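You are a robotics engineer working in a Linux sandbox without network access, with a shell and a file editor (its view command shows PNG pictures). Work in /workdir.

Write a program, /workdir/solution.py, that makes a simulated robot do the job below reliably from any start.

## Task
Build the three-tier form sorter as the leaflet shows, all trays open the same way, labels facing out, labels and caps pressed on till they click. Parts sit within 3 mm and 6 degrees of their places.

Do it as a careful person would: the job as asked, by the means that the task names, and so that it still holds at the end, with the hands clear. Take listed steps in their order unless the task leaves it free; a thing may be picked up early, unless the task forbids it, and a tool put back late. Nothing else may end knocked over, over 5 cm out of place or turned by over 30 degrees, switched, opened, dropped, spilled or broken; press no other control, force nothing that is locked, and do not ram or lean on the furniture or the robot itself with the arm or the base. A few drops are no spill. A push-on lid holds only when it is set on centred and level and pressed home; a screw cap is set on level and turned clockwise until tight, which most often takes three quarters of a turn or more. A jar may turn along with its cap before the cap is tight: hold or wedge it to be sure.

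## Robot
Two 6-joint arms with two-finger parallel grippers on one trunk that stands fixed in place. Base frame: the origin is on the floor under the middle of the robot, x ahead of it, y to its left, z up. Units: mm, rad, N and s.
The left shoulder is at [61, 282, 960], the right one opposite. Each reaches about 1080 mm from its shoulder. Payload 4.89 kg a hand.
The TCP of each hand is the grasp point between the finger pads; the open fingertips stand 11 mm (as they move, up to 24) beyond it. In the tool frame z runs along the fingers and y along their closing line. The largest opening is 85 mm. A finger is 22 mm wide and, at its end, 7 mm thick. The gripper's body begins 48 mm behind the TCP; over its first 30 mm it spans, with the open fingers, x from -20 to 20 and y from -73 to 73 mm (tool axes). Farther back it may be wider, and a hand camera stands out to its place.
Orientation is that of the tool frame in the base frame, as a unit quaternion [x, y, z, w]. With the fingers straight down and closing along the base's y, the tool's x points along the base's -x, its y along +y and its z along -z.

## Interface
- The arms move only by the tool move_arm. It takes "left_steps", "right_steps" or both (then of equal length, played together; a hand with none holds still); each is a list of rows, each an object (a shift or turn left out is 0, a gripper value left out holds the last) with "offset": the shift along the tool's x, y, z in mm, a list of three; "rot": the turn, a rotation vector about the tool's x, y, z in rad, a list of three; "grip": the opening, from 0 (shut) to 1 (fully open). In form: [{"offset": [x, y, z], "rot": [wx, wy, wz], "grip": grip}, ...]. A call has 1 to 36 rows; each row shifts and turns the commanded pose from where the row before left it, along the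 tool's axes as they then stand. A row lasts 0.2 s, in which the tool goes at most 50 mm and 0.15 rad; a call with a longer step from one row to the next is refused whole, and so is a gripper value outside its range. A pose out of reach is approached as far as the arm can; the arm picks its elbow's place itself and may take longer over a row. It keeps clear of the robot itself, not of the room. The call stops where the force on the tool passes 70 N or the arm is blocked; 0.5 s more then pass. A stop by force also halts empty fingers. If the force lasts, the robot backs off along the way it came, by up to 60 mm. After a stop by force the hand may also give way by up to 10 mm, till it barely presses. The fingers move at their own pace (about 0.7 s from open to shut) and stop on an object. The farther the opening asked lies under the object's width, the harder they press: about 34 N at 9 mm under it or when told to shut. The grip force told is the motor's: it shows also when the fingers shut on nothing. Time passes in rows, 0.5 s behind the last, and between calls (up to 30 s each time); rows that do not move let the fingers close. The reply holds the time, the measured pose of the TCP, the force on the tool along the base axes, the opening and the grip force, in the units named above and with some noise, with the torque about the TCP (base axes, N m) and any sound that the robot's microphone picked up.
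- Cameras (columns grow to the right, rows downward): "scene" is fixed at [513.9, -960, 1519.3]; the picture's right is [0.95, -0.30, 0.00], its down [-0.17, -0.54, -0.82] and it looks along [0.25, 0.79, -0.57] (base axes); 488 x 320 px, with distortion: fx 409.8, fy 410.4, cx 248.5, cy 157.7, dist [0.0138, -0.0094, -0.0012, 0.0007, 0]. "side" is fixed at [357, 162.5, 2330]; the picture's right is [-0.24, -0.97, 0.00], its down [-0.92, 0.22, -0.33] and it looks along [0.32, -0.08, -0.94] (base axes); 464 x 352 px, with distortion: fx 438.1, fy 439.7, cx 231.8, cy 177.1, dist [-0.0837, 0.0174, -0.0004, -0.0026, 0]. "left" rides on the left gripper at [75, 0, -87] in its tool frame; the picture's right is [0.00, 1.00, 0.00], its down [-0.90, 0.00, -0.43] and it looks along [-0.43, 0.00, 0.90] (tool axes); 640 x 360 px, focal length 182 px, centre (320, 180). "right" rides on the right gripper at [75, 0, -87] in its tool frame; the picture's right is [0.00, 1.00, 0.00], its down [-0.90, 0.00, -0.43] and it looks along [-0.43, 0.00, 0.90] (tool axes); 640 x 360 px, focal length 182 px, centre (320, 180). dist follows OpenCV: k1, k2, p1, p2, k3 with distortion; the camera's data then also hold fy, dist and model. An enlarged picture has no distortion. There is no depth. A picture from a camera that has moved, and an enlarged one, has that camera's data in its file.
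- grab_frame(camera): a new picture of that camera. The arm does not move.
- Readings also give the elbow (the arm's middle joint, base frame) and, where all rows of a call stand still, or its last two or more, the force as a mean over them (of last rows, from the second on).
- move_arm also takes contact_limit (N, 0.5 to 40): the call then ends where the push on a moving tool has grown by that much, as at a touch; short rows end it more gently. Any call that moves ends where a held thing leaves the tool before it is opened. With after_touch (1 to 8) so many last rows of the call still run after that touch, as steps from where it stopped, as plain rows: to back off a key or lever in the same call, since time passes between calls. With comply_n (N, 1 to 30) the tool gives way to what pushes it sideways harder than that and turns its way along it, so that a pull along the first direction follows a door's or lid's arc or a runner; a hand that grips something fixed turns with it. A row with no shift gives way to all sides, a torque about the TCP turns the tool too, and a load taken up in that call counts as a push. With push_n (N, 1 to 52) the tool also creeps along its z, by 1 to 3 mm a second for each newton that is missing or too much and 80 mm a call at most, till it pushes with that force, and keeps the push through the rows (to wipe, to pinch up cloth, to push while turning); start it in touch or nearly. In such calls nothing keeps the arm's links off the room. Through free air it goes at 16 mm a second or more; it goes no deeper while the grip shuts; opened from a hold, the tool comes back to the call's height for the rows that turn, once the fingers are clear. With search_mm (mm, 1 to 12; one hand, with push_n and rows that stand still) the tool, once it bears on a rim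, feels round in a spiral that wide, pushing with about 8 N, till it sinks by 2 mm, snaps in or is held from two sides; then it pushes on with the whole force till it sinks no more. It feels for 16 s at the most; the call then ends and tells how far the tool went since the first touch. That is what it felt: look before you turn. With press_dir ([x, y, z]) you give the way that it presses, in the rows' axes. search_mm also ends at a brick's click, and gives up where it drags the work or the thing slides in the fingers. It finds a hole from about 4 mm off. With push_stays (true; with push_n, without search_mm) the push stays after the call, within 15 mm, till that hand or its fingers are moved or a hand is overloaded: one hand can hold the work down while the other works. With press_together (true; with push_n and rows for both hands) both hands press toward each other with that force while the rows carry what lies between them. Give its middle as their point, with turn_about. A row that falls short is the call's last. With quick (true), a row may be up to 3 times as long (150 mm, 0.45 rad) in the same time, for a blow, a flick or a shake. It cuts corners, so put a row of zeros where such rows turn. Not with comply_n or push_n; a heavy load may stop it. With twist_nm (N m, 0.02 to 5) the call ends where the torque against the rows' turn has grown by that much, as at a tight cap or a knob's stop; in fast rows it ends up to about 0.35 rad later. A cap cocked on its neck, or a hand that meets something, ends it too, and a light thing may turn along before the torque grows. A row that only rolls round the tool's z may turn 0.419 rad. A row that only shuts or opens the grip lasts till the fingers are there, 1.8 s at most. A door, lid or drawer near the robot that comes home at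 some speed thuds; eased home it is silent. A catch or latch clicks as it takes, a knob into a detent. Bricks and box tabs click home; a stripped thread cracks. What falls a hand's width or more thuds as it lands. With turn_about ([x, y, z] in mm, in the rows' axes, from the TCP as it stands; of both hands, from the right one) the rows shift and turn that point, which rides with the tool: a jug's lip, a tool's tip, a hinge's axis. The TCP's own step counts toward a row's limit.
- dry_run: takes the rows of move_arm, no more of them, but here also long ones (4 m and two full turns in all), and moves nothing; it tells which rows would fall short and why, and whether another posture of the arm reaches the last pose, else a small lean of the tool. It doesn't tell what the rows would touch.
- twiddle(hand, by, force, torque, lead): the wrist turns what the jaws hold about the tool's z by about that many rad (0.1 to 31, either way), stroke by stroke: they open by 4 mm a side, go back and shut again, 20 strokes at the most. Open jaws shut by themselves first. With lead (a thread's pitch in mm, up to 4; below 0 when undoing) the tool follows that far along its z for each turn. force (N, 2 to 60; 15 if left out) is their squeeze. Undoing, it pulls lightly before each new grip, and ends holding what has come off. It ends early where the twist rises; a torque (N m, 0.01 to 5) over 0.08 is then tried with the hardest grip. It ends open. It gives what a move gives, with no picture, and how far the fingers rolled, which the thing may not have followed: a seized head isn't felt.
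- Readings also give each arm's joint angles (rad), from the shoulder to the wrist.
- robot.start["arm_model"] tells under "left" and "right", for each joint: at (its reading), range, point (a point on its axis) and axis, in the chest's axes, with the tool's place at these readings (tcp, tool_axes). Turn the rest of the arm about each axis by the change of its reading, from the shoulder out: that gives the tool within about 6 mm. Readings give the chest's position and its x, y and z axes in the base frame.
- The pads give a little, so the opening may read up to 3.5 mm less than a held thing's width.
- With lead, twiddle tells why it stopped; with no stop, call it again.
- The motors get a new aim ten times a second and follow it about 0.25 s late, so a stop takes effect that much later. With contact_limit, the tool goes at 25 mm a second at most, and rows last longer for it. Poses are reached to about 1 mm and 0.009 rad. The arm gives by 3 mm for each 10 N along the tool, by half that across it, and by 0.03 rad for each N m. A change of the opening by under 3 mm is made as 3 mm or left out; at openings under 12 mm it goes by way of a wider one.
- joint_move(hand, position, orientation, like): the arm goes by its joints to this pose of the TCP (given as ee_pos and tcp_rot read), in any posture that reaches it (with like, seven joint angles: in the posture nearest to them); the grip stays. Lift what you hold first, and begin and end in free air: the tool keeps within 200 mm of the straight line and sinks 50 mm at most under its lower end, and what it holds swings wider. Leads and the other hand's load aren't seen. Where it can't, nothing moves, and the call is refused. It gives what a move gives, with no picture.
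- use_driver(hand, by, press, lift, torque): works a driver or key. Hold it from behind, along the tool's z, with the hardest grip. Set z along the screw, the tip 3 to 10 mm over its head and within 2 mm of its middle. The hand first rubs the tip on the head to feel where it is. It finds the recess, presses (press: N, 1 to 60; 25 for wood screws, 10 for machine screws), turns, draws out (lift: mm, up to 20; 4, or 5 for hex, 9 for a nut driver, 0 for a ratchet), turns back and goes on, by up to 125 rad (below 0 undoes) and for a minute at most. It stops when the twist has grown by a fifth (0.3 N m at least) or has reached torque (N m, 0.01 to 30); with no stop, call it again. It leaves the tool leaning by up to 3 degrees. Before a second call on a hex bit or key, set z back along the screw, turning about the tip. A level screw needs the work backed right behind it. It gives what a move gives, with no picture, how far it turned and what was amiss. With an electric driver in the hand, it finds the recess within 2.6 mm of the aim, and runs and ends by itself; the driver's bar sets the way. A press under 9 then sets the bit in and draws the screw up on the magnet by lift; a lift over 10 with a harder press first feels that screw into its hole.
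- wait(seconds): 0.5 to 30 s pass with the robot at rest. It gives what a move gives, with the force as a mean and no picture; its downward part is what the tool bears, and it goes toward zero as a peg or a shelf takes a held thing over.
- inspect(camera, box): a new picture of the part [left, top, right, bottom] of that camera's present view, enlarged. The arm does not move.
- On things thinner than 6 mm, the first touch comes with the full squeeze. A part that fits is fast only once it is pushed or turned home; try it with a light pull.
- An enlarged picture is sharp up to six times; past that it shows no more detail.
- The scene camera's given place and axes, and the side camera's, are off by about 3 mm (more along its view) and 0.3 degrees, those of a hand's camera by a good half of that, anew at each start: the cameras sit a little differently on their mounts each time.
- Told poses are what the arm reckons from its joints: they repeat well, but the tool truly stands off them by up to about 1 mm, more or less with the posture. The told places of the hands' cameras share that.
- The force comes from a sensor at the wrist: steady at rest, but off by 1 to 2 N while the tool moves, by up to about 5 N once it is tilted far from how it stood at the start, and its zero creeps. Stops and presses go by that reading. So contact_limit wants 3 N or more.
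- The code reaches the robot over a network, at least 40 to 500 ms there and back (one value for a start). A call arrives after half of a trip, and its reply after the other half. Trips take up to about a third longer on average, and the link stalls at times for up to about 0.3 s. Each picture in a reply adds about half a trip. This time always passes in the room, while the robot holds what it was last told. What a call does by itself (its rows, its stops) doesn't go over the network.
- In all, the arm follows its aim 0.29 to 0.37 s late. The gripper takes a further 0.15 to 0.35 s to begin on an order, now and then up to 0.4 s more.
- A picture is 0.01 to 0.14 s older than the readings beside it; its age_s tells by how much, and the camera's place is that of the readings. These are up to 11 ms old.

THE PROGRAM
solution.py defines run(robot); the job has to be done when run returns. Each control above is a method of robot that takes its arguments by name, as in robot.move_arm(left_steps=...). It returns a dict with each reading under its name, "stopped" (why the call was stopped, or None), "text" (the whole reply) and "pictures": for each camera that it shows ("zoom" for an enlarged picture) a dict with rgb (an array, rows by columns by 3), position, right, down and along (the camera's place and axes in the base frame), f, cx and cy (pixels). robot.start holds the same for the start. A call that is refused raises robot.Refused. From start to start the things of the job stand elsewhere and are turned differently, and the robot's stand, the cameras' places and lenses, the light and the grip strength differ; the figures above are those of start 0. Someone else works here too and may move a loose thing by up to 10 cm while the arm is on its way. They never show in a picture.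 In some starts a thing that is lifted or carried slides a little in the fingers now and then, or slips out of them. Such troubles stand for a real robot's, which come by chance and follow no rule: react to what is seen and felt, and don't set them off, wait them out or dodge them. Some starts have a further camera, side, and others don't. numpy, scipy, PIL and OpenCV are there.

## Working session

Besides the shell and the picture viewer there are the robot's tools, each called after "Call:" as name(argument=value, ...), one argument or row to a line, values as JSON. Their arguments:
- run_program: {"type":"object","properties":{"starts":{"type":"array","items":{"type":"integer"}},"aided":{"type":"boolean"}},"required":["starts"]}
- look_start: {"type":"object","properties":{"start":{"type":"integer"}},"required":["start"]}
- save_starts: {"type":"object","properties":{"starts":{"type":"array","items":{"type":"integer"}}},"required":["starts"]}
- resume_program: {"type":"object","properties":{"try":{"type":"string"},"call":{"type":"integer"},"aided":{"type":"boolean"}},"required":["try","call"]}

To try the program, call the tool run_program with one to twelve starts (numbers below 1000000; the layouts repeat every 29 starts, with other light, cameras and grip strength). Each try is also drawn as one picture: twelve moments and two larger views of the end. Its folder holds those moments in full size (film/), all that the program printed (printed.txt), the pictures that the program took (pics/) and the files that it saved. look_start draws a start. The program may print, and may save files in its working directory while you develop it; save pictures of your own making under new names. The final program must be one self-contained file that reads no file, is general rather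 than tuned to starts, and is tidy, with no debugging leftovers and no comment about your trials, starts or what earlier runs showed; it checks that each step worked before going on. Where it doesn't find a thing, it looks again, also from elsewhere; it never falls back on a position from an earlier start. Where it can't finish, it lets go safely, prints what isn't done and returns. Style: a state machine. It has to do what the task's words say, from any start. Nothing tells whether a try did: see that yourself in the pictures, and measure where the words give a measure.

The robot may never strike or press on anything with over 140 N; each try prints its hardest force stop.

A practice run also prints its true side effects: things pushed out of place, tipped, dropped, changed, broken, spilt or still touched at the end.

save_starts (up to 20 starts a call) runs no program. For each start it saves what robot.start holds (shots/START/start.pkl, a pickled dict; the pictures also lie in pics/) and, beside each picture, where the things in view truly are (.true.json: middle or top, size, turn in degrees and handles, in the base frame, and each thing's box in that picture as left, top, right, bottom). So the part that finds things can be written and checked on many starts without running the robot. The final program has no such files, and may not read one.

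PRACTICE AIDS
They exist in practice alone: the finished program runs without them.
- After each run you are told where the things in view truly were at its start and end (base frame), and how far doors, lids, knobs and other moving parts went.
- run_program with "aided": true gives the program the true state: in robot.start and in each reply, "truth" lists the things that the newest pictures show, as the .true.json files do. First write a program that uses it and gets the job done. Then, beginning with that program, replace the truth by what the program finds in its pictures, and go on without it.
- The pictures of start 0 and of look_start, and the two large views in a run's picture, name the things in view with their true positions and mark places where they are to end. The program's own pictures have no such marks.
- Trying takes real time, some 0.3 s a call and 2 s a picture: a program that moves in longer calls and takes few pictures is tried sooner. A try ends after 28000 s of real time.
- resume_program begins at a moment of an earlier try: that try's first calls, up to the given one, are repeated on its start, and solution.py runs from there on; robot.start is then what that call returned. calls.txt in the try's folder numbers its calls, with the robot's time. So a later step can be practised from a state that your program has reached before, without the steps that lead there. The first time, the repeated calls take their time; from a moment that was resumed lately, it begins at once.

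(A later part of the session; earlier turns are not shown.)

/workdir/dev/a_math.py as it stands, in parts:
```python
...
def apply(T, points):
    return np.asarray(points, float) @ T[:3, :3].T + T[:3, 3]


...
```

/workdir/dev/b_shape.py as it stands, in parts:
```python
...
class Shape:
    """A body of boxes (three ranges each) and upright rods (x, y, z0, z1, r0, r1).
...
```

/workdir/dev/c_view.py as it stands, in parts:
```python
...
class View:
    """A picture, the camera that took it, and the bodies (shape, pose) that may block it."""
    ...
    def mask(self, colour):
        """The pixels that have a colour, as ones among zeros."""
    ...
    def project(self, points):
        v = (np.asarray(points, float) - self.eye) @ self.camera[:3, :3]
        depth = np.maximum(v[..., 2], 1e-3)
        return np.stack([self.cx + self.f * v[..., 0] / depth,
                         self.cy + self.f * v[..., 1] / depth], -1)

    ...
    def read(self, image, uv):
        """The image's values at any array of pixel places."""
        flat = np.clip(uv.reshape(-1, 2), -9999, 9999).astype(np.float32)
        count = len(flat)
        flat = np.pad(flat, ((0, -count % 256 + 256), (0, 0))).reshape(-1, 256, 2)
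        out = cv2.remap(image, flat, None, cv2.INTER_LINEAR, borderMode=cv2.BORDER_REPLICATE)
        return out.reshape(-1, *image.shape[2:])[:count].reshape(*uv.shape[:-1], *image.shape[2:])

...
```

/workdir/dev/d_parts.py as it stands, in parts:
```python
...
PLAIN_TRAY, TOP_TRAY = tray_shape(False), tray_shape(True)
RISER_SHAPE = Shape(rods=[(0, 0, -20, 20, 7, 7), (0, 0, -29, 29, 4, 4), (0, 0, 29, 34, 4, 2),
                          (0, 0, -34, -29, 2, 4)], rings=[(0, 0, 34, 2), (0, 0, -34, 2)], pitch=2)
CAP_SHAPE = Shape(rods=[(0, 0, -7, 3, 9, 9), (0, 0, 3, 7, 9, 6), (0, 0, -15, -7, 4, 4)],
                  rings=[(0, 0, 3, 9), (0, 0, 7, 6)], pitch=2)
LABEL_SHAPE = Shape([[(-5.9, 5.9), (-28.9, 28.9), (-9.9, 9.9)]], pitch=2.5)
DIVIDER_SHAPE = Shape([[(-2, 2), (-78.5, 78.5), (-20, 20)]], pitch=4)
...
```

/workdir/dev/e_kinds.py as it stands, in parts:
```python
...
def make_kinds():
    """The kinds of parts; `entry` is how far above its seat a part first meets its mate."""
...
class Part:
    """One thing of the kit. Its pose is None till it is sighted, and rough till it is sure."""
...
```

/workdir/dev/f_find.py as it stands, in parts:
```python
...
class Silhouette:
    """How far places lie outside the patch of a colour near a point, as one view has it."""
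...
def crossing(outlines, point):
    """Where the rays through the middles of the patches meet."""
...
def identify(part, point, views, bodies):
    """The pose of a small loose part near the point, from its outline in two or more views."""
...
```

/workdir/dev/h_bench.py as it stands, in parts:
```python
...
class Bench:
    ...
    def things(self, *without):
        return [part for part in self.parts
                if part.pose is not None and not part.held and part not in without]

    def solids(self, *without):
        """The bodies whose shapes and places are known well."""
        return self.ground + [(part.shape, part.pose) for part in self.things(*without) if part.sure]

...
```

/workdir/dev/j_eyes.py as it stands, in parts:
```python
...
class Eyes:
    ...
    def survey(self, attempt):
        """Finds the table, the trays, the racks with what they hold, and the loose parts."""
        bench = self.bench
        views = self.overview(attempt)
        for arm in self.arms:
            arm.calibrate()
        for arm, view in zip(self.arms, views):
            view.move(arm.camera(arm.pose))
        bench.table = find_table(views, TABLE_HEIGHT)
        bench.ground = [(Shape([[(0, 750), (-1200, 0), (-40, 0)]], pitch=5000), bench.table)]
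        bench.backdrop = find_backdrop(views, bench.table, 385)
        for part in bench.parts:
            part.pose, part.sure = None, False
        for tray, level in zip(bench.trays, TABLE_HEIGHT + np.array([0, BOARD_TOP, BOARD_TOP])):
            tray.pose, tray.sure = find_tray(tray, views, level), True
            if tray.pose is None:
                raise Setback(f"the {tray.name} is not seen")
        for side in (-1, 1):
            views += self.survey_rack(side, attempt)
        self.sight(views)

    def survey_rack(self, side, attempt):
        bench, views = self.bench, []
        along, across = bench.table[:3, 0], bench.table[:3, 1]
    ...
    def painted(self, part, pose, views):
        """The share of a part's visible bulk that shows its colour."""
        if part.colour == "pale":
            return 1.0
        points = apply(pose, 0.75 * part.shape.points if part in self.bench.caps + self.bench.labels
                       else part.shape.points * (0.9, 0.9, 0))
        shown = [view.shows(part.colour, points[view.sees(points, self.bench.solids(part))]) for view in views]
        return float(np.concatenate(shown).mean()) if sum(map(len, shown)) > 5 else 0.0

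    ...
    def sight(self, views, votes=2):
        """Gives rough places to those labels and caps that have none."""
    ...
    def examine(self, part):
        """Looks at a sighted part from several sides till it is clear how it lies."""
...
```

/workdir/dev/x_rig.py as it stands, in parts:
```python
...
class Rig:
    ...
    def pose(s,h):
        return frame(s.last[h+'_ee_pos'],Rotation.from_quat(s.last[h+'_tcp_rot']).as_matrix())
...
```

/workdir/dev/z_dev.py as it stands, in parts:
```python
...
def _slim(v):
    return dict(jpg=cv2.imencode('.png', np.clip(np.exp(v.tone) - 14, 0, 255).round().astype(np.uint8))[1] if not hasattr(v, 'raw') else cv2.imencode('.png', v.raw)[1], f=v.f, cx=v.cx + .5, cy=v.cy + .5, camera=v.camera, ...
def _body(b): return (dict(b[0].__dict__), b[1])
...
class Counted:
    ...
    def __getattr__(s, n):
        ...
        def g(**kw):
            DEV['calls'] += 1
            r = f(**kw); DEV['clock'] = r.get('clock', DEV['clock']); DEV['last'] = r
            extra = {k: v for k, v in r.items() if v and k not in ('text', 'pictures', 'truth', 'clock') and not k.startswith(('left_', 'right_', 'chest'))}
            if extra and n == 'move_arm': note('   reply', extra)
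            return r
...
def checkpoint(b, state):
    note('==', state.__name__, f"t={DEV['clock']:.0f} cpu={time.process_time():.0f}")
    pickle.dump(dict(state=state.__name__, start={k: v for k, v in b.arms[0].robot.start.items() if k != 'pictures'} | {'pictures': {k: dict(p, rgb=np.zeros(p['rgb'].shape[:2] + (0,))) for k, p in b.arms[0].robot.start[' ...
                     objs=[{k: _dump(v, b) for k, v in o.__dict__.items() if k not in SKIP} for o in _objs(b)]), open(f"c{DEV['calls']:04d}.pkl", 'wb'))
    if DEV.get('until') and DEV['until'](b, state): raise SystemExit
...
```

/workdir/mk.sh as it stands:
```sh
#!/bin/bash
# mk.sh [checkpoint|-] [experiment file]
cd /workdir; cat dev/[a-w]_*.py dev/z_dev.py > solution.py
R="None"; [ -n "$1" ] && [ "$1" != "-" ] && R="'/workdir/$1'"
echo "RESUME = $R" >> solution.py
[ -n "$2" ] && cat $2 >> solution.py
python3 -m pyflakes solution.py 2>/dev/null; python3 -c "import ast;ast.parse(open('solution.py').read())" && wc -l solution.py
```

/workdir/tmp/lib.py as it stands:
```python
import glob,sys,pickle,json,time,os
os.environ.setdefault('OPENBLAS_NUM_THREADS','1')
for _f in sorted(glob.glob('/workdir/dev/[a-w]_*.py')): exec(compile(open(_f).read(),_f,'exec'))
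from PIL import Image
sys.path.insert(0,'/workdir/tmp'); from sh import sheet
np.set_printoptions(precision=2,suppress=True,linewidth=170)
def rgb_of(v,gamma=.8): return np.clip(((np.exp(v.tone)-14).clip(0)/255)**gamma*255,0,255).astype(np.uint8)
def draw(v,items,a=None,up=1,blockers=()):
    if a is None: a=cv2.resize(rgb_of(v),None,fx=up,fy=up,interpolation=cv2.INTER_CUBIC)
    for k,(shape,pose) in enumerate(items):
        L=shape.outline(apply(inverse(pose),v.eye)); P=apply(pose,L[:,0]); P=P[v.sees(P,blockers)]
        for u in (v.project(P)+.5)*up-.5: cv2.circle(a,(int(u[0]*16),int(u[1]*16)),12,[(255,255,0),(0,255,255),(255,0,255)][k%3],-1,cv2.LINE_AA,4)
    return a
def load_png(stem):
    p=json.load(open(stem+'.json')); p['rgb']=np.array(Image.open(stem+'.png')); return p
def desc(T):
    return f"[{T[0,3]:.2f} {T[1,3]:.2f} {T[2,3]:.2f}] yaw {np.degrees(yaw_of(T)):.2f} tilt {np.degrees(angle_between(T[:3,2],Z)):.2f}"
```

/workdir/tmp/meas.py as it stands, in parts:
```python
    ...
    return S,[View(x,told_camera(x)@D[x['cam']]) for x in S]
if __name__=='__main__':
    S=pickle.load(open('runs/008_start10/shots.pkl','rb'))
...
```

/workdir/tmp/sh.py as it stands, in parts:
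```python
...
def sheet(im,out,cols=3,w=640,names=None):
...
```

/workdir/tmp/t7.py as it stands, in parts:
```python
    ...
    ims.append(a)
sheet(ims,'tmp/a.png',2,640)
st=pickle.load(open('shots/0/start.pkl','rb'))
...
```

```bash
cd /workdir; ls runs/013_start34 | tr '\n' ' '; grep -v "stock riser" runs/013_start34/log.txt | cut -c1-200; grep -v "stock\|sighting" runs/013_start40/log.txt | cut -c1-220;  grep -v "stock\|sighting" runs/013_start31/log.txt | cut -c1-220
```

```text
c0000.pkl c0024.pkl c0030.pkl c0036.pkl c0039.pkl calls.txt film film.png k0030_examine.pkl k0032_refit.pkl k0039_hand.pkl k0039_refit.pkl log.txt pics printed.txt solution.py    0 == survey t=0 cpu=1
   1    reply {"left joints allow a turn about the tool's z of": [3.142, -2.793]}
   2    reply {"right joints allow a turn about the tool's z of": [2.793, -3.142]}
   9    reply {"left joints allow a turn about the tool's z of": [2.793, -3.142]}
  10    reply {"right joints allow a turn about the tool's z of": [2.443, -3.491]}
  13    reply {"right joints allow a turn about the tool's z of": [1.571, -4.363]}
  16 stock cap <851.5 -329.4 770.6 x[1.   0.09 0.  ] z[ 0. -0.  1.]> 0.84 305 0.97
  16 stock cap <899.5 -327.4 770.8 x[1.   0.09 0.  ] z[ 0. -0.  1.]> 0.20 257 0.01
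  16 stock divider <832.8 -381.3 767.6 x[-0.09  1.    0.  ] z[ 0. -0.  1.]> 0.96 455 1.00
  17    reply {"right joints allow a turn about the tool's z of": [4.363, -1.571]}
  18    reply {"left joints allow a turn about the tool's z of": [2.793, -3.142]}
  21    reply {"left joints allow a turn about the tool's z of": [1.92, -4.014]}
  24 stock cap <779.4 441.4 770.9 x[1.   0.09 0.  ] z[-0.  0.  1.]> 0.28 376 0.07
  24 stock cap <831.9 446.1 770.9 x[1.   0.09 0.  ] z[-0.  0.  1.]> 0.26 304 0.06
  24 sighting blue label 6 [847.0 502.9 754.7]
  24 sighting green label 4 [627.5 507.8 750.5]
  24 sighting red label 4 [707.6 511.0 748.3]
  24 sighting cap 5 [895.5 -354.8 756.3]
  24 sighting cap 2 [940.5 372.1 748.3]
  24 sighting cap 2 [680.1 376.1 764.0]
  24 sighting cap 1 [849.4 157.6 761.1]
  24 sighting cap 1 [888.9 256.0 772.5]
  24 sighting cap 1 [685.4 191.0 766.5]
  24 sighting cap 1 [848.8 492.8 756.3]
  24 sighting cap 1 [861.0 225.7 764.1]
  24 sighting cap 1 [826.6 405.9 770.1]
  24 sighting cap 1 [950.4 292.1 748.5]
  24 == choose t=29 cpu=6
  24 == examine t=29 cpu=6
  25    reply {"left joints allow a turn about the tool's z of": [1.92, -4.014]}
  27    reply {"left joints allow a turn about the tool's z of": [1.222, -4.712]}
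  29    reply {"left joints allow a turn about the tool's z of": [2.094, -3.84]}
  30 recognised blue label <844.8 493.4 756.3 x[-0.1   0.99  0.05] z[ 0.   -0.05  1.  ]> <844.8 493.4 757.9 x[-0.1  1.  -0. ] z[-0.  0.  1.]>
  30 == choose t=40 cpu=7
  30 move blue label left 1.86 57.80 True <844.9 492.6 777.2 x[-0.09  0.98  0.2 ] z[-0.02  0.19 -0.98]> <673.1 40.4 765.3 x[ 0.99  0.11 -0.  ] z[ 0. -0.  1.]>
  30 == fetch t=40 cpu=7
  31    reply {"left joints allow a turn about the tool's z of": [1.222, -4.712]}
  32 refit blue label [-0.1 0.3 -0.3] [-0.003 -0.0 -0.006] 0.72 88 1.00
  33    reply {"left joints allow a turn about the tool's z of": [1.222, -4.712]}
  34    reply {"left joints allow a turn about the tool's z of": [1.222, -4.712]}
  35    reply {"left joints allow a turn about the tool's z of": [1.222, -4.712]}
  35 gripped [-0.0 -0.1 0.2] [-0.004 0.003 0.003] 58.00 [0.3 -0.8 0.6]
  36    reply {"left joints allow a turn about the tool's z of": [1.222, -4.712]}
  36 lifted 58.00 [0.0 -0.6 0.2]
  36 == carry t=52 cpu=8
  37    reply {"left joints allow a turn about the tool's z of": [0.349, -5.585]}
  39 in hand blue label [-1.3 -0.0 1.3] [-0.002 -0.003 0.003] 0.73 0.72 97
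  39 refit blue tray [0.4 -1.6 0.3] [-0.0 -0.001 0.001] 0.80 408 0.00
  39 == recover t=58 cpu=8
  39 == give_up t=58 cpu=8
   0 == survey t=0 cpu=1
   1    reply {"left joints allow a turn about the tool's z of": [3.142, -2.793]}
   2    reply {"right joints allow a turn about the tool's z of": [2.793, -3.142]}
   9    reply {"left joints allow a turn about the tool's z of": [2.793, -3.142]}
  10    reply {"right joints allow a turn about the tool's z of": [2.967, -3.142]}
  13    reply {"right joints allow a turn about the tool's z of": [1.92, -4.014]}
  17    reply {"right joints allow a turn about the tool's z of": [4.014, -1.92]}
  18    reply {"left joints allow a turn about the tool's z of": [3.142, -2.793]}
  21    reply {"left joints allow a turn about the tool's z of": [4.363, -1.745]}
  24 == choose t=31 cpu=7
  24 == examine t=31 cpu=7
  25    reply {"left joints allow a turn about the tool's z of": [3.84, -2.094]}
  27    reply {"left joints allow a turn about the tool's z of": [2.618, -3.491]}
  29    reply {"left joints allow a turn about the tool's z of": [1.222, -4.887]}
  31    reply {"left joints allow a turn about the tool's z of": [0.873, -5.061]}
  32 recognised blue label <870.2 568.8 750.6 x[-0.45  0.87  0.2 ] z[ 0.09 -0.18  0.98]> <870.2 568.8 750.6 x[-0.45  0.87  0.2 ] z[ 0.09 -0.18  0.98]>
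  32 == choose t=47 cpu=8
  32 move blue label left 2.25 57.80 True <870.3 568.7 772.4 x[ 0.46 -0.89 -0.01] z[-0.    0.01 -1.  ]> <692.5 124.7 765.3 x[ 1.    0.06 -0.  ] z[ 0. -0.  1.]>
  32 == fetch t=47 cpu=8
  33    reply {"left joints allow a turn about the tool's z of": [4.363, -1.571]}
  34    reply {"left joints allow a turn about the tool's z of": [4.712, -1.222]}
  35 refit blue label [-0.047 -0.139 -0.014] [-0.0 -0.0 -0.003] 0.51 71 0.99
  36    reply {"left joints allow a turn about the tool's z of": [4.712, -1.222]}
  37    reply {"left joints allow a turn about the tool's z of": [4.712, -1.222]}
  38    reply {"left joints allow a turn about the tool's z of": [4.712, -1.222]}
  38 gripped [0.2 0.2 -0.1] [-0.004 -0.005 0.005] 58.00 [-0.4 -0.1 0.6]
  39    reply {"left joints allow a turn about the tool's z of": [4.712, -1.222]}
  39 lifted 58.00 [-0.2 0.5 -0.9]
  39 == carry t=67 cpu=9
  40    reply {"left joints allow a turn about the tool's z of": [3.316, -2.618]}
  42 in hand blue label [7.8 -0.0 5.0] [0.0 -0.3 -0.0] 0.52 0.64 93
  42 refit blue tray [0.2 -0.6 0.2] [0.0 -0.0 0.001] 0.82 220 0.00
  42 == recover t=74 cpu=10
  42 == give_up t=74 cpu=10
   0 == survey t=0 cpu=1
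   1    reply {"left joints allow a turn about the tool's z of": [3.142, -2.793]}
   2    reply {"right joints allow a turn about the tool's z of": [2.793, -3.142]}
   9    reply {"left joints allow a turn about the tool's z of": [2.793, -3.142]}
  10    reply {"right joints allow a turn about the tool's z of": [2.618, -3.316]}
  13    reply {"right joints allow a turn about the tool's z of": [1.571, -4.363]}
  17    reply {"right joints allow a turn about the tool's z of": [4.363, -1.571]}
  18    reply {"left joints allow a turn about the tool's z of": [3.316, -2.618]}
  21    reply {"left joints allow a turn about the tool's z of": [4.538, -1.571]}
  24 == choose t=30 cpu=6
  24 == examine t=30 cpu=6
  25    reply {"left joints allow a turn about the tool's z of": [4.014, -1.92]}
  27    reply {"left joints allow a turn about the tool's z of": [0.349, -5.585]}
  29    reply {"left joints allow a turn about the tool's z of": [0.349, -5.585]}
  30 recognised blue label <1084.1 217.6 744.4 x[ 0.01 -0.    1.  ] z[ 0.54 -0.84 -0.01]> <1084.1 217.6 745.9 x[-0.  0.  1.] z[ 0.54 -0.84  0.  ]>
  30 == choose t=43 cpu=7
  30 move blue label left 15.38 19.80 False <1059.2 209.5 769.5 x[0.67 0.22 0.71] z[ 0.67  0.22 -0.71]> <620.7 -127.5 745.9 x[0. 0. 1.] z[-0.88 -0.47  0.  ]>
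  30 == fetch t=43 cpu=15
  31    reply {"left joints allow a turn about the tool's z of": [0.175, -5.76]}
  32 refit blue label [-0.2 0.0 -0.3] [-0.001 0.001 0.003] 0.99 68 1.00
  33    reply {"left joints allow a turn about the tool's z of": [0.175, -5.76]}
  34    reply {"left joints allow a turn about the tool's z of": [0.175, -5.76]}
  35    reply {"left joints allow a turn about the tool's z of": [0.175, -5.76]}
  35 gripped [0.2 -0.3 -0.5] [0.001 -0.003 -0.003] 20.20 [1.2 1.0 0.1]
  36    reply {'stopped': 'stopped in row 4 (left hand): the held thing left the tool; the commanded pose is now the measured one', "left joints allow a turn about the tool's z of": [0.175, -5.76], 'stopped in row 4 (lef
  36 == recover t=61 cpu=15
  36 == give_up t=61 cpu=15
```

```bash
cd /workdir && sed -i "s/not k.startswith(('left_', 'right_', 'chest'))/not k.startswith(('left', 'right', 'chest', 'stopped in'))/" dev/z_dev.py && cat > tmp/kv.py <<'E'
exec(open('/workdir/tmp/fake.py').read())
def note(*a): pass
def keep(*a,**k): pass
def _shape(b):
    s=Shape.__new__(Shape); s.__dict__.update(b[0]); return (s,b[1])
def kload(f):
    k=pickle.load(open(f,'rb'))
    k['views']=[View(dict(v,rgb=cv2.imdecode(v['jpg'],1)),v['camera'],[_shape(b) for b in v['blockers']]) for v in k['views']]
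    k['bodies']=[_shape(b) for b in k['bodies']]; return k
def shape_of(name):
    return {'label':LABEL_SHAPE,'cap':CAP_SHAPE,'riser':RISER_SHAPE,'divider':DIVIDER_SHAPE,'tray':TOP_TRAY if 'red' in name else PLAIN_TRAY}[name.split()[-1]]
def kims(f,crop=False):
    k=kload(f); out=[]
    for v in k['views']:
        a=draw(v,[(shape_of(k['part']),k['pose'])] if k['pose'] is not None else [],blockers=k['bodies'])
        cv2.putText(a,f.split('/')[-2][4:]+' '+os.path.basename(f)[:-4],(135 if crop else 3,14),0,.5,(255,255,255),1)
        out.append(a[:,130:510] if crop else a)
    return out
if __name__=='__main__':
    a=sys.argv[1:]; crop=a[0]=='-c'; a=a[crop:]
    sheet([i for f in a for i in kims(f,crop)],'tmp/a.png',5 if crop else 3,320 if crop else 533)
E
python3 tmp/kv.py -c runs/013_start{29,38,40}/k*examine.pkl runs/013_start40/k*hand.pkl runs/013_start34/k*hand.pkl runs/013_start31/k*refit.pkl runs/013_start34/k*examine.pkl
```

```text
(no output)
```

View /workdir/tmp/a.png

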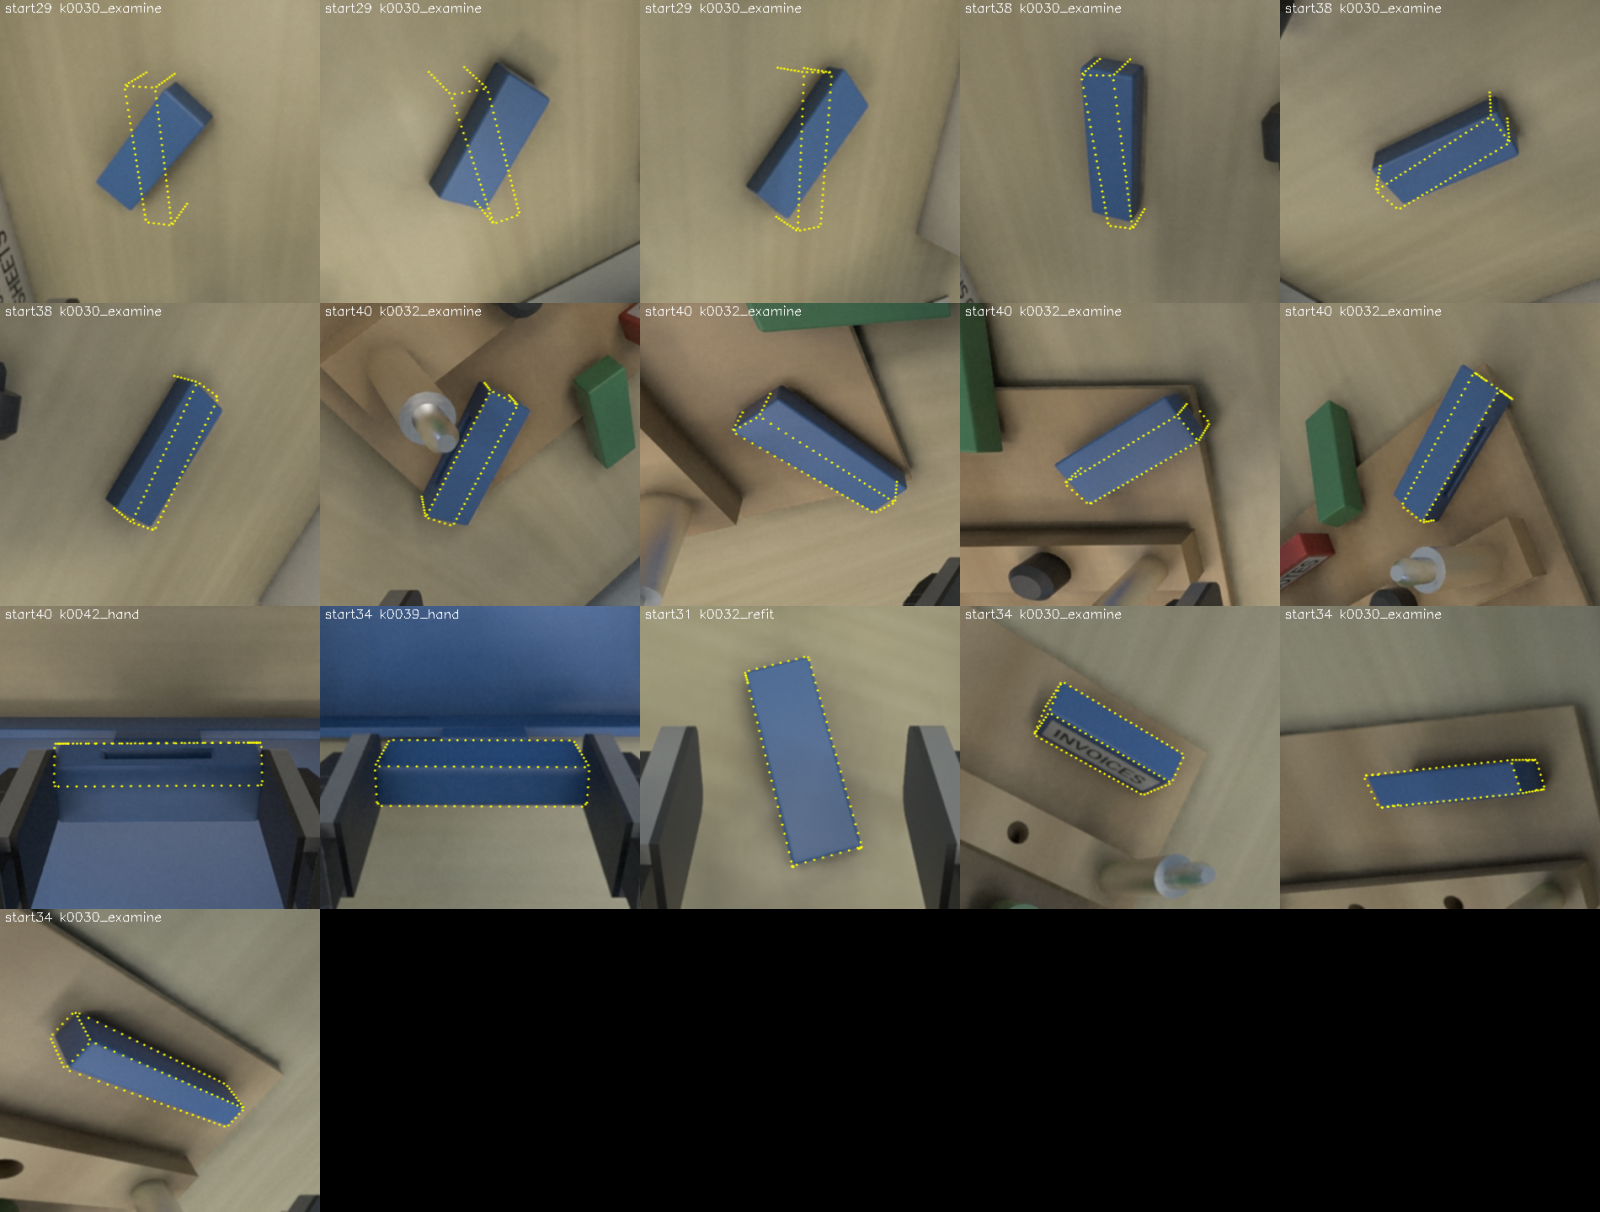

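```bash
cd /workdir && cat > tmp/t11.py <<'E'
exec(open('tmp/kv.py').read().split("if __name__")[0])
K=make_kinds(); ims=[]
for f in sys.argv[1:]:
    k=kload(f); p=Part(k['part'],K[k['part'].split()[-1]],k['part'].split()[0]); print(f,k['point'])
    O=[Silhouette(v,p.colour,k['point'],p.shape.size,k['bodies'],True) for v in k['views']]
    print([(o.area,o.middle.round()) for o in O],crossing(O,k['point']))
    for o in O: ims.append(np.dstack([np.clip(o.misfit*40,0,255).astype(np.uint8)]*3))
    print(identify(p,k['point'],k['views'],k['bodies']))
sheet(ims,'tmp/a.png',5,200)
E
python3 tmp/t11.py runs/013_start{29,38,40}/k*examine.pkl
```

```text
runs/013_start29/k0030_examine.pkl [1084.99  367.19  748.79]
[(np.float64(1036.75), array([1087.,  365.,  749.])), (np.float64(1151.0), array([1092.,  371.,  748.])), (np.float64(1143.25), array([1088.,  370.,  750.]))] [1091.94  368.13  743.62]
None
runs/013_start38/k0030_examine.pkl [1054.66  212.35  748.57]
[(np.float64(1123.0), array([1057.,  210.,  749.])), (np.float64(1212.5), array([1057.,  214.,  749.])), (np.float64(1254.5), array([1055.,  212.,  749.]))] [1059.47  212.2   743.64]
None
runs/013_start40/k0032_examine.pkl [865.84 569.58 756.03]
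[(np.float64(1246.5), array([869., 569., 756.])), (np.float64(1158.5), array([867., 571., 756.])), (np.float64(1117.25), array([871., 572., 752.])), (np.float64(1296.25), array([870., 571., 754.]))] [869.52 570.99 752.59]
[[ -0.45  -0.89   0.09 870.19]
 [  0.87  -0.46  -0.18 568.84]
 [  0.2   -0.     0.98 750.61]
 [  0.     0.     0.     1.  ]]
```

View /workdir/tmp/a.png

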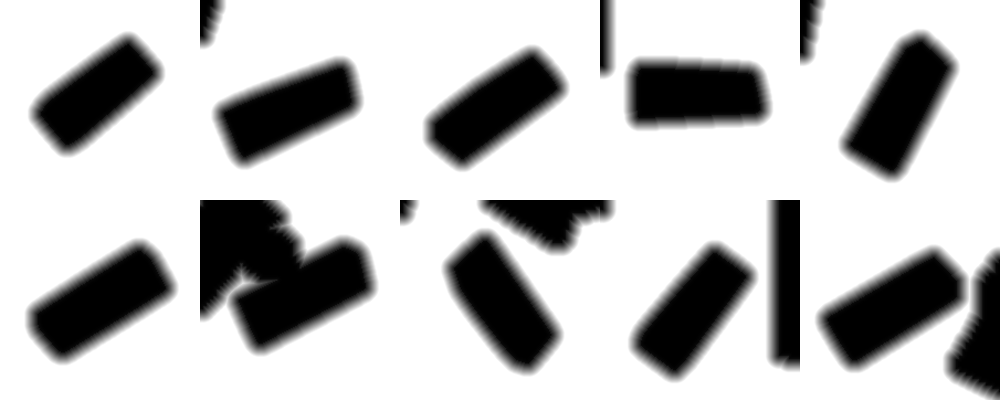

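```bash
cd /workdir && tail -8 runs/013_start31/calls.txt | cut -c1-250; ls runs/013_start31/film; python3 - <<'E'
s=open('dev/j_eyes.py').read()
s=s.replace("""        points = apply(pose, 0.75 * part.shape.points if part in self.bench.caps + self.bench.labels
                       else part.shape.points * (0.9, 0.9, 0))""","""        points = apply(pose, part.shape.points * (0.8, 0.8, 0) + 4 * Z if part in self.bench.trays
                       else 0.75 * part.shape.points)""")
s=s.replace("        self.sight(views)\n\n    def survey_rack","        self.sight(views)\n        keep('survey', part='', views=views, bodies=bench.solids(), pose=None)\n\n    def survey_rack")
open('dev/j_eyes.py','w').write(s)
E
cat > tmp/x2.py <<'E'
def experiment(b, state):
    b.survey(); checkpoint(b, b.choose)
    todo = [(p, p.pose.copy()) for p in b.bench.things() if not p.sure]
    for p, P in todo:
        p.pose, p.sure = P, False
        try: b.eyes.examine(p)
        except Setback as e: note(p.name, e)
E
./mk.sh - tmp/x2.py
```

```text
29 43.2 s move_arm
30 43.3 s inspect
31 54.5 s move_arm
32 54.5 s inspect
33 56.0 s move_arm
34 57.6 s move_arm
35 59.1 s move_arm
36 60.8 s move_arm
00_0s.png
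01_6s.png
02_6s.png
03_13s.png
04_24s.png
05_30s.png
06_30s.png
07_41s.png
08_54s.png
09_61s.png
10_61s.png
11_61s.png
1874 solution.py
```

Call:
run_program(
  starts=[0,4,7,12,15,18,21,23],
)

```text
start 0: the program ran to its end; ended at 67 s after 42 calls; force stops 0; side effects: none; picture: runs/014_start0/film.png
truly, at the start (base frame, mm): blue form tray middle [830.0, 50.0, 758.0], turned -96.0 degrees; riser middle [713.0, 444.0, 784.0], turned -93.0 degrees; riser middle [672.0, -347.0, 784.0], turned -88.0 degrees; riser middle [759.0, 442.0, 784.0], turned -93.0 degrees; riser middle [943.0, 432.0, 784.0], turned -93.0 degrees; green form tray middle [819.0, 288.0, 766.0], turned -93.0 degrees; riser middle [718.0, -345.0, 784.0], turned -88.0 degrees; riser middle [805.0, 439.0, 784.0], turned -93.0 degrees; riser middle [902.0, -339.0, 784.0], turned -88.0 degrees; riser middle [764.0, -344.0, 784.0], turned -88.0 degrees; red form tray middle [782.0, -193.0, 766.0], turned -88.0 degrees; divider middle [789.0, -393.0, 768.0], turned 2.0 degrees; blue label clip middle [1090.0, 369.0, 746.0], turned -132.0 degrees; green label clip middle [927.0, 521.0, 750.0], turned -173.0 degrees; red label clip middle [856.0, 513.0, 754.0], turned -67.0 degrees; corner cap middle [851.0, 437.0, 767.0], turned 177.0 degrees
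truly, at the end (base frame, mm): blue form tray middle [830.0, 50.0, 758.0], turned -96.0 degrees; riser middle [713.0, 444.0, 784.0], turned -93.0 degrees; riser middle [672.0, -347.0, 784.0], turned -88.0 degrees; riser middle [759.0, 442.0, 784.0], turned -93.0 degrees; riser middle [943.0, 432.0, 784.0], turned -93.0 degrees; green form tray middle [819.0, 288.0, 766.0], turned -93.0 degrees; riser middle [718.0, -345.0, 784.0], turned -88.0 degrees; riser middle [805.0, 439.0, 784.0], turned -93.0 degrees; riser middle [902.0, -339.0, 784.0], turned -88.0 degrees; riser middle [764.0, -344.0, 784.0], turned -88.0 degrees; red form tray middle [782.0, -193.0, 766.0], turned -88.0 degrees; divider middle [789.0, -393.0, 768.0], turned 2.0 degrees; blue label clip middle [1090.0, 369.0, 746.0], turned -132.0 degrees; green label clip middle [927.0, 521.0, 750.0], turned -173.0 degrees; red label clip middle [856.0, 513.0, 754.0], turned -67.0 degrees; corner cap middle [851.0, 437.0, 767.0], turned 177.0 degrees

start 4: the program ran to its end; ended at 78 s after 48 calls; force stops 0; side effects: none; picture: runs/014_start4/film.png
truly, at the start (base frame, mm): blue form tray middle [849.0, 73.0, 758.0], turned -89.0 degrees; riser middle [668.0, 447.0, 784.0], turned -85.0 degrees; riser middle [725.0, -317.0, 784.0], turned -85.0 degrees; riser middle [714.0, 451.0, 784.0], turned -85.0 degrees; riser middle [897.0, 467.0, 784.0], turned -85.0 degrees; green form tray middle [795.0, 307.0, 766.0], turned -85.0 degrees; riser middle [771.0, -313.0, 784.0], turned -85.0 degrees; riser middle [760.0, 455.0, 784.0], turned -85.0 degrees; riser middle [954.0, -298.0, 784.0], turned -85.0 degrees; riser middle [817.0, -309.0, 784.0], turned -85.0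 degrees; red form tray middle [827.0, -158.0, 766.0], turned -85.0 degrees; divider middle [843.0, -357.0, 768.0], turned 5.0 degrees; blue label clip middle [1072.0, 452.0, 746.0], turned -16.0 degrees; green label clip middle [878.0, 560.0, 750.0], turned -28.0 degrees; red label clip middle [658.0, 535.0, 751.0], turned 55.0 degrees; corner cap middle [806.0, 459.0, 767.0], turned -175.0 degrees
truly, at the end (base frame, mm): blue form tray middle [849.0, 73.0, 758.0], turned -89.0 degrees; riser middle [668.0, 447.0, 784.0], turned -85.0 degrees; riser middle [725.0, -317.0, 784.0], turned -85.0 degrees; riser middle [714.0, 451.0, 784.0], turned -85.0 degrees; riser middle [897.0, 467.0, 784.0], turned -85.0 degrees; green form tray middle [795.0, 307.0, 766.0], turned -85.0 degrees; riser middle [771.0, -313.0, 784.0], turned -85.0 degrees; riser middle [760.0, 455.0, 784.0], turned -85.0 degrees; riser middle [954.0, -298.0, 784.0], turned -85.0 degrees; riser middle [817.0, -309.0, 784.0], turned -85.0 degrees; red form tray middle [827.0, -158.0, 766.0], turned -85.0 degrees; divider middle [843.0, -357.0, 768.0], turned 5.0 degrees; blue label clip middle [1072.0, 452.0, 746.0], turned -16.0 degrees; green label clip middle [878.0, 560.0, 750.0], turned -28.0 degrees; red label clip middle [658.0, 535.0, 751.0], turned 55.0 degrees; corner cap middle [806.0, 459.0, 767.0], turned -175.0 degrees

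start 7: the program ran to its end; ended at 104 s after 54 calls; force stops 0; side effects: none; picture: runs/014_start7/film.png
truly, at the start (base frame, mm): blue form tray middle [843.0, -8.0, 758.0], turned -88.0 degrees; riser middle [718.0, 381.0, 784.0], turned -91.0 degrees; riser middle [744.0, -414.0, 784.0], turned -86.0 degrees; riser middle [764.0, 380.0, 784.0], turned -91.0 degrees; riser middle [948.0, 378.0, 784.0], turned -91.0 degrees; green form tray middle [831.0, 229.0, 766.0], turned -91.0 degrees; riser middle [790.0, -411.0, 784.0], turned -86.0 degrees; riser middle [810.0, 380.0, 784.0], turned -91.0 degrees; riser middle [974.0, -400.0, 784.0], turned -86.0 degrees; riser middle [836.0, -408.0, 784.0], turned -86.0 degrees; red form tray middle [850.0, -257.0, 766.0], turned -86.0 degrees; divider middle [862.0, -457.0, 768.0], turned 4.0 degrees; blue label clip middle [1084.0, 366.0, 746.0], turned 25.0 degrees; green label clip middle [865.0, 461.0, 751.0], turned 177.0 degrees; red label clip middle [707.0, 426.0, 754.0], turned 25.0 degrees; corner cap middle [1013.0, 347.0, 749.0], turned 38.0 degrees
truly, at the end (base frame, mm): blue form tray middle [843.0, -8.0, 758.0], turned -88.0 degrees; riser middle [718.0, 381.0, 784.0], turned -91.0 degrees; riser middle [744.0, -414.0, 784.0], turned -86.0 degrees; riser middle [764.0, 380.0, 784.0], turned -91.0 degrees; riser middle [948.0, 378.0, 784.0], turned -91.0 degrees; green form tray middle [831.0, 229.0, 766.0], turned -91.0 degrees; riser middle [790.0, -411.0, 784.0], turned -86.0 degrees; riser middle [810.0, 380.0, 784.0], turned -91.0 degrees; riser middle [974.0, -400.0, 784.0], turned -86.0 degrees; riser middle [836.0, -408.0, 784.0], turned -86.0 degrees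; red form tray middle [850.0, -257.0, 766.0], turned -86.0 degrees; divider middle [862.0, -457.0, 768.0], turned 4.0 degrees; blue label clip middle [1084.0, 366.0, 746.0], turned 25.0 degrees; green label clip middle [865.0, 461.0, 751.0], turned 177.0 degrees; red label clip middle [707.0, 426.0, 754.0], turned 25.0 degrees; corner cap middle [1013.0, 347.0, 749.0], turned 38.0 degrees

start 12: the program ran to its end; ended at 119 s after 63 calls; force stops 0; side effects: none; picture: runs/014_start12/film.png
truly, at the start (base frame, mm): blue form tray middle [858.0, 0.0, 758.0], turned -94.0 degrees; riser middle [739.0, 398.0, 784.0], turned -95.0 degrees; riser middle [687.0, -374.0, 784.0], turned -91.0 degrees; riser middle [785.0, 394.0, 784.0], turned -95.0 degrees; riser middle [968.0, 377.0, 784.0], turned -95.0 degrees; green form tray middle [840.0, 238.0, 766.0], turned -95.0 degrees; riser middle [733.0, -375.0, 784.0], turned -91.0 degrees; riser middle [830.0, 389.0, 784.0], turned -95.0 degrees; riser middle [917.0, -379.0, 784.0], turned -91.0 degrees; riser middle [779.0, -376.0, 784.0], turned -91.0 degrees; red form tray middle [805.0, -226.0, 766.0], turned -91.0 degrees; divider middle [801.0, -426.0, 768.0], turned -1.0 degrees; blue label clip middle [947.0, 429.0, 758.0], turned -5.0 degrees; green label clip middle [729.0, 454.0, 754.0], turned -42.0 degrees; red label clip middle [858.0, 437.0, 758.0], turned -5.0 degrees; corner cap middle [876.0, 385.0, 767.0], turned 175.0 degrees
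truly, at the end (base frame, mm): blue form tray middle [858.0, 0.0, 758.0], turned -94.0 degrees; riser middle [739.0, 398.0, 784.0], turned -95.0 degrees; riser middle [687.0, -374.0, 784.0], turned -91.0 degrees; riser middle [785.0, 394.0, 784.0], turned -95.0 degrees; riser middle [968.0, 377.0, 784.0], turned -95.0 degrees; green form tray middle [840.0, 238.0, 766.0], turned -95.0 degrees; riser middle [733.0, -375.0, 784.0], turned -91.0 degrees; riser middle [830.0, 389.0, 784.0], turned -95.0 degrees; riser middle [917.0, -379.0, 784.0], turned -91.0 degrees; riser middle [779.0, -376.0, 784.0], turned -91.0 degrees; red form tray middle [805.0, -226.0, 766.0], turned -91.0 degrees; divider middle [801.0, -426.0, 768.0], turned -1.0 degrees; blue label clip middle [947.0, 429.0, 758.0], turned -5.0 degrees; green label clip middle [729.0, 454.0, 754.0], turned -42.0 degrees; red label clip middle [858.0, 437.0, 758.0], turned -5.0 degrees; corner cap middle [876.0, 385.0, 767.0], turned 175.0 degrees

start 15: the program ran to its end; ended at 134 s after 68 calls; force stops 0; side effects: none; picture: runs/014_start15/film.png
truly, at the start (base frame, mm): blue form tray middle [863.0, 35.0, 758.0], turned 90.0 degrees; riser middle [665.0, 404.0, 784.0], turned -87.0 degrees; riser middle [706.0, -365.0, 784.0], turned -87.0 degrees; riser middle [711.0, 406.0, 784.0], turned -87.0 degrees; riser middle [894.0, 416.0, 784.0], turned -87.0 degrees; green form tray middle [825.0, 271.0, 766.0], turned 96.0 degrees; riser middle [752.0, -363.0, 784.0], turned -87.0 degrees; riser middle [757.0, 408.0, 784.0], turned -87.0 degrees; riser middle [936.0, -353.0, 784.0], turned -87.0 degrees; riser middle [798.0, -360.0, 784.0], turned -87.0 degrees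; red form tray middle [813.0, -209.0, 766.0], turned -87.0 degrees; divider middle [824.0, -409.0, 768.0], turned 3.0 degrees; blue label clip middle [1004.0, 297.0, 746.0], turned 162.0 degrees; green label clip middle [669.0, 466.0, 754.0], turned -164.0 degrees; red label clip middle [850.0, 485.0, 754.0], turned 143.0 degrees; corner cap middle [932.0, 448.0, 752.0], turned 10.0 degrees
truly, at the end (base frame, mm): blue form tray middle [863.0, 35.0, 758.0], turned 90.0 degrees; riser middle [665.0, 404.0, 784.0], turned -87.0 degrees; riser middle [706.0, -365.0, 784.0], turned -87.0 degrees; riser middle [711.0, 406.0, 784.0], turned -87.0 degrees; riser middle [894.0, 416.0, 784.0], turned -87.0 degrees; green form tray middle [825.0, 271.0, 766.0], turned 96.0 degrees; riser middle [752.0, -363.0, 784.0], turned -87.0 degrees; riser middle [757.0, 408.0, 784.0], turned -87.0 degrees; riser middle [936.0, -353.0, 784.0], turned -87.0 degrees; riser middle [798.0, -360.0, 784.0], turned -87.0 degrees; red form tray middle [813.0, -209.0, 766.0], turned -87.0 degrees; divider middle [824.0, -409.0, 768.0], turned 3.0 degrees; blue label clip middle [1004.0, 297.0, 746.0], turned 162.0 degrees; green label clip middle [669.0, 466.0, 754.0], turned -164.0 degrees; red label clip middle [850.0, 485.0, 754.0], turned 143.0 degrees; corner cap middle [932.0, 448.0, 752.0], turned 10.0 degrees

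start 18: the program ran to its end; ended at 80 s after 54 calls; force stops 0; side effects: none; picture: runs/014_start18/film.png
truly, at the start (base frame, mm): blue form tray middle [834.0, 15.0, 758.0], turned -90.0 degrees; riser middle [697.0, 399.0, 784.0], turned -90.0 degrees; riser middle [696.0, -377.0, 784.0], turned -88.0 degrees; riser middle [743.0, 399.0, 784.0], turned -90.0 degrees; riser middle [927.0, 400.0, 784.0], turned -90.0 degrees; green form tray middle [812.0, 250.0, 766.0], turned -90.0 degrees; riser middle [742.0, -375.0, 784.0], turned -88.0 degrees; riser middle [789.0, 400.0, 784.0], turned -90.0 degrees; riser middle [926.0, -368.0, 784.0], turned -88.0 degrees; riser middle [788.0, -374.0, 784.0], turned -88.0 degrees; red form tray middle [804.0, -223.0, 766.0], turned -88.0 degrees; divider middle [813.0, -423.0, 768.0], turned 2.0 degrees; blue label clip middle [1012.0, 334.0, 746.0], turned 9.0 degrees; green label clip middle [722.0, 449.0, 758.0], turned 0.0 degrees; red label clip middle [662.0, 477.0, 750.0], turned 91.0 degrees; corner cap middle [988.0, 237.0, 749.0], turned -176.0 degrees
truly, at the end (base frame, mm): blue form tray middle [834.0, 15.0, 758.0], turned -90.0 degrees; riser middle [697.0, 399.0, 784.0], turned -90.0 degrees; riser middle [696.0, -377.0, 784.0], turned -88.0 degrees; riser middle [743.0, 399.0, 784.0], turned -90.0 degrees; riser middle [927.0, 400.0, 784.0], turned -90.0 degrees; green form tray middle [812.0, 250.0, 766.0], turned -90.0 degrees; riser middle [742.0, -375.0, 784.0], turned -88.0 degrees; riser middle [789.0, 400.0, 784.0], turned -90.0 degrees; riser middle [926.0, -368.0, 784.0], turned -88.0 degrees; riser middle [788.0, -374.0, 784.0], turned -88.0 degrees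; red form tray middle [804.0, -223.0, 766.0], turned -88.0 degrees; divider middle [813.0, -423.0, 768.0], turned 2.0 degrees; blue label clip middle [1012.0, 334.0, 746.0], turned 9.0 degrees; green label clip middle [722.0, 449.0, 758.0], turned 0.0 degrees; red label clip middle [662.0, 477.0, 750.0], turned 91.0 degrees; corner cap middle [880.0, -370.0, 767.0], turned -178.0 degrees

start 21: the program ran to its end; ended at 118 s after 66 calls; force stops 0; side effects: none; picture: runs/014_start21/film.png
truly, at the start (base frame, mm): blue form tray middle [854.0, -9.0, 758.0], turned -93.0 degrees; riser middle [750.0, 375.0, 784.0], turned -93.0 degrees; riser middle [707.0, -394.0, 784.0], turned -93.0 degrees; riser middle [796.0, 372.0, 784.0], turned -93.0 degrees; riser middle [980.0, 362.0, 784.0], turned -93.0 degrees; green form tray middle [856.0, 218.0, 766.0], turned -93.0 degrees; riser middle [753.0, -397.0, 784.0], turned -93.0 degrees; riser middle [842.0, 369.0, 784.0], turned -93.0 degrees; riser middle [936.0, -407.0, 784.0], turned -93.0 degrees; riser middle [798.0, -399.0, 784.0], turned -93.0 degrees; red form tray middle [830.0, -251.0, 766.0], turned -93.0 degrees; divider middle [819.0, -451.0, 768.0], turned -3.0 degrees; blue label clip middle [957.0, 413.0, 758.0], turned -3.0 degrees; green label clip middle [733.0, 449.0, 754.0], turned -114.0 degrees; red label clip middle [793.0, 432.0, 754.0], turned 162.0 degrees; corner cap middle [1039.0, 253.0, 749.0], turned -157.0 degrees
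truly, at the end (base frame, mm): blue form tray middle [854.0, -9.0, 758.0], turned -93.0 degrees; riser middle [750.0, 375.0, 784.0], turned -93.0 degrees; riser middle [707.0, -394.0, 784.0], turned -93.0 degrees; riser middle [796.0, 372.0, 784.0], turned -93.0 degrees; riser middle [980.0, 362.0, 784.0], turned -93.0 degrees; green form tray middle [856.0, 218.0, 766.0], turned -93.0 degrees; riser middle [753.0, -397.0, 784.0], turned -93.0 degrees; riser middle [842.0, 369.0, 784.0], turned -93.0 degrees; riser middle [936.0, -407.0, 784.0], turned -93.0 degrees; riser middle [798.0, -399.0, 784.0], turned -93.0 degrees; red form tray middle [830.0, -251.0, 766.0], turned -93.0 degrees; divider middle [819.0, -451.0, 768.0], turned -3.0 degrees; blue label clip middle [957.0, 413.0, 758.0], turned -3.0 degrees; green label clip middle [733.0, 449.0, 754.0], turned -114.0 degrees; red label clip middle [793.0, 432.0, 754.0], turned 162.0 degrees; corner cap middle [1039.0, 253.0, 749.0], turned -157.0 degrees

start 23: the program ran to its end; ended at 88 s after 56 calls; force stops 0; side effects: none; picture: runs/014_start23/film.png
truly, at the start (base frame, mm): blue form tray middle [830.0, 97.0, 758.0], turned -86.0 degrees; riser middle [665.0, 476.0, 784.0], turned -88.0 degrees; riser middle [686.0, -311.0, 784.0], turned -87.0 degrees; riser middle [711.0, 478.0, 784.0], turned -88.0 degrees; riser middle [895.0, 485.0, 784.0], turned -88.0 degrees; green form tray middle [770.0, 338.0, 766.0], turned 98.0 degrees; riser middle [732.0, -309.0, 784.0], turned -87.0 degrees; riser middle [757.0, 479.0, 784.0], turned -88.0 degrees; riser middle [916.0, -298.0, 784.0], turned -87.0 degrees; riser middle [778.0, -306.0, 784.0], turned -87.0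 degrees; red form tray middle [792.0, -155.0, 766.0], turned -87.0 degrees; divider middle [804.0, -355.0, 768.0], turned 3.0 degrees; blue label clip middle [890.0, 531.0, 754.0], turned -38.0 degrees; green label clip middle [696.0, 542.0, 754.0], turned 50.0 degrees; red label clip middle [783.0, 565.0, 752.0], turned -68.0 degrees; corner cap middle [947.0, 480.0, 749.0], turned -125.0 degrees
truly, at the end (base frame, mm): blue form tray middle [830.0, 97.0, 758.0], turned -86.0 degrees; riser middle [665.0, 476.0, 784.0], turned -88.0 degrees; riser middle [686.0, -311.0, 784.0], turned -87.0 degrees; riser middle [711.0, 478.0, 784.0], turned -88.0 degrees; riser middle [895.0, 485.0, 784.0], turned -88.0 degrees; green form tray middle [770.0, 338.0, 766.0], turned 98.0 degrees; riser middle [732.0, -309.0, 784.0], turned -87.0 degrees; riser middle [757.0, 479.0, 784.0], turned -88.0 degrees; riser middle [916.0, -298.0, 784.0], turned -87.0 degrees; riser middle [778.0, -306.0, 784.0], turned -87.0 degrees; red form tray middle [792.0, -155.0, 766.0], turned -87.0 degrees; divider middle [804.0, -355.0, 768.0], turned 3.0 degrees; blue label clip middle [890.0, 531.0, 754.0], turned -38.0 degrees; green label clip middle [696.0, 542.0, 754.0], turned 50.0 degrees; red label clip middle [783.0, 565.0, 752.0], turned -68.0 degrees; corner cap middle [947.0, 480.0, 749.0], turned -125.0 degrees
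```

```bash
cd /workdir; cat > tmp/t12.py <<'E'
exec(open('tmp/kv.py').read().split("if __name__")[0])
ims=[]
for f in sorted(glob.glob('runs/014*/k*examine.pkl')):
    k=kload(f)
    if k['part']!='cap': continue
    v=k['views'][0]; a=rgb_of(v); u=v.project(k['point']).astype(int); m=v.mask('black')
    cs,_=cv2.findContours(m,cv2.RETR_LIST,cv2.CHAIN_APPROX_NONE); cv2.drawContours(a,cs,-1,(255,255,0),1)
    a=np.pad(a,((200,200),(200,200),(0,0)))[u[1]+110:u[1]+290,u[0]+110:u[0]+290].copy()
    cv2.putText(a,f.split('/')[-2][9:]+' '+os.path.basename(f)[2:5],(3,14),0,.5,(255,255,255),1); ims.append(a)
print(len(ims)); sheet(ims,'tmp/a.png',7,200)
E
python3 tmp/t12.py; for s in 0 12 15 23; do echo $s; grep "stock cap\|sighting cap" runs/014_start$s/log.txt | grep "^  2[0-9]\|^  1" | sed 's/x\[.*>//' | cut -c6- | tr '\n' ';'; echo; done
```

```text
16
0
stock cap <810.6 -341.6 771.3  0.88 422 0.93;stock cap <856.6 -340.0 771.2  0.84 390 0.94;stock cap <850.8 436.6 771.3  0.88 426 0.96;stock cap <893.8 438.1 770.8  0.23 390 0.03;sighting cap 1 [725.0 147.1 771.5];sighting cap 1 [918.9 214.4 771.3];sighting cap 1 [720.1 -26.6 756.5];sighting cap 1 [897.5 374.5 769.3];sighting cap 1 [997.1 310.9 748.5];
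12
stock cap <822.9 -381.4 771.0  0.24 417 0.08;stock cap <867.6 -381.2 770.9  0.20 393 0.07;stock cap <876.3 385.8 771.3  0.76 422 0.96;stock cap <918.4 385.0 770.9  0.22 392 0.06;sighting cap 5 [866.5 -408.2 756.3];sighting cap 5 [914.3 357.7 756.5];sighting cap 4 [813.1 -350.2 755.8];sighting cap 2 [921.5 321.4 767.9];sighting cap 1 [759.0 98.5 762.0];sighting cap 1 [934.5 85.9 759.7];sighting cap 1 [936.7 164.0 771.9];sighting cap 1 [902.4 136.9 767.0];sighting cap 1 [923.1 -101.9 760.9];sighting cap 1 [773.6 335.6 772.8];
15
stock cap <841.7 -361.4 770.9  0.24 342 0.06;stock cap <889.6 -355.3 770.9  0.89 424 0.98;stock cap <800.8 414.5 771.0  0.28 340 0.08;stock cap <846.3 417.1 771.0  0.24 424 0.07;sighting cap 5 [770.9 439.3 756.3];sighting cap 4 [842.8 -389.7 756.2];sighting cap 4 [932.6 447.9 748.1];sighting cap 2 [887.8 370.2 770.0];sighting cap 1 [757.5 128.9 763.1];sighting cap 1 [933.5 130.0 763.3];sighting cap 1 [727.7 167.7 767.8];
23
stock cap <825.1 -304.4 771.4  0.90 406 0.95;stock cap <871.1 -301.8 771.5  0.89 422 0.97;stock cap <799.0 484.4 770.9  0.29 405 0.06;stock cap <844.8 486.2 770.9  0.24 392 0.05;sighting cap 3 [943.6 477.5 748.5];sighting cap 2 [938.3 391.3 748.4];sighting cap 1 [832.0 437.8 765.3];sighting cap 1 [683.5 414.3 768.4];
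```

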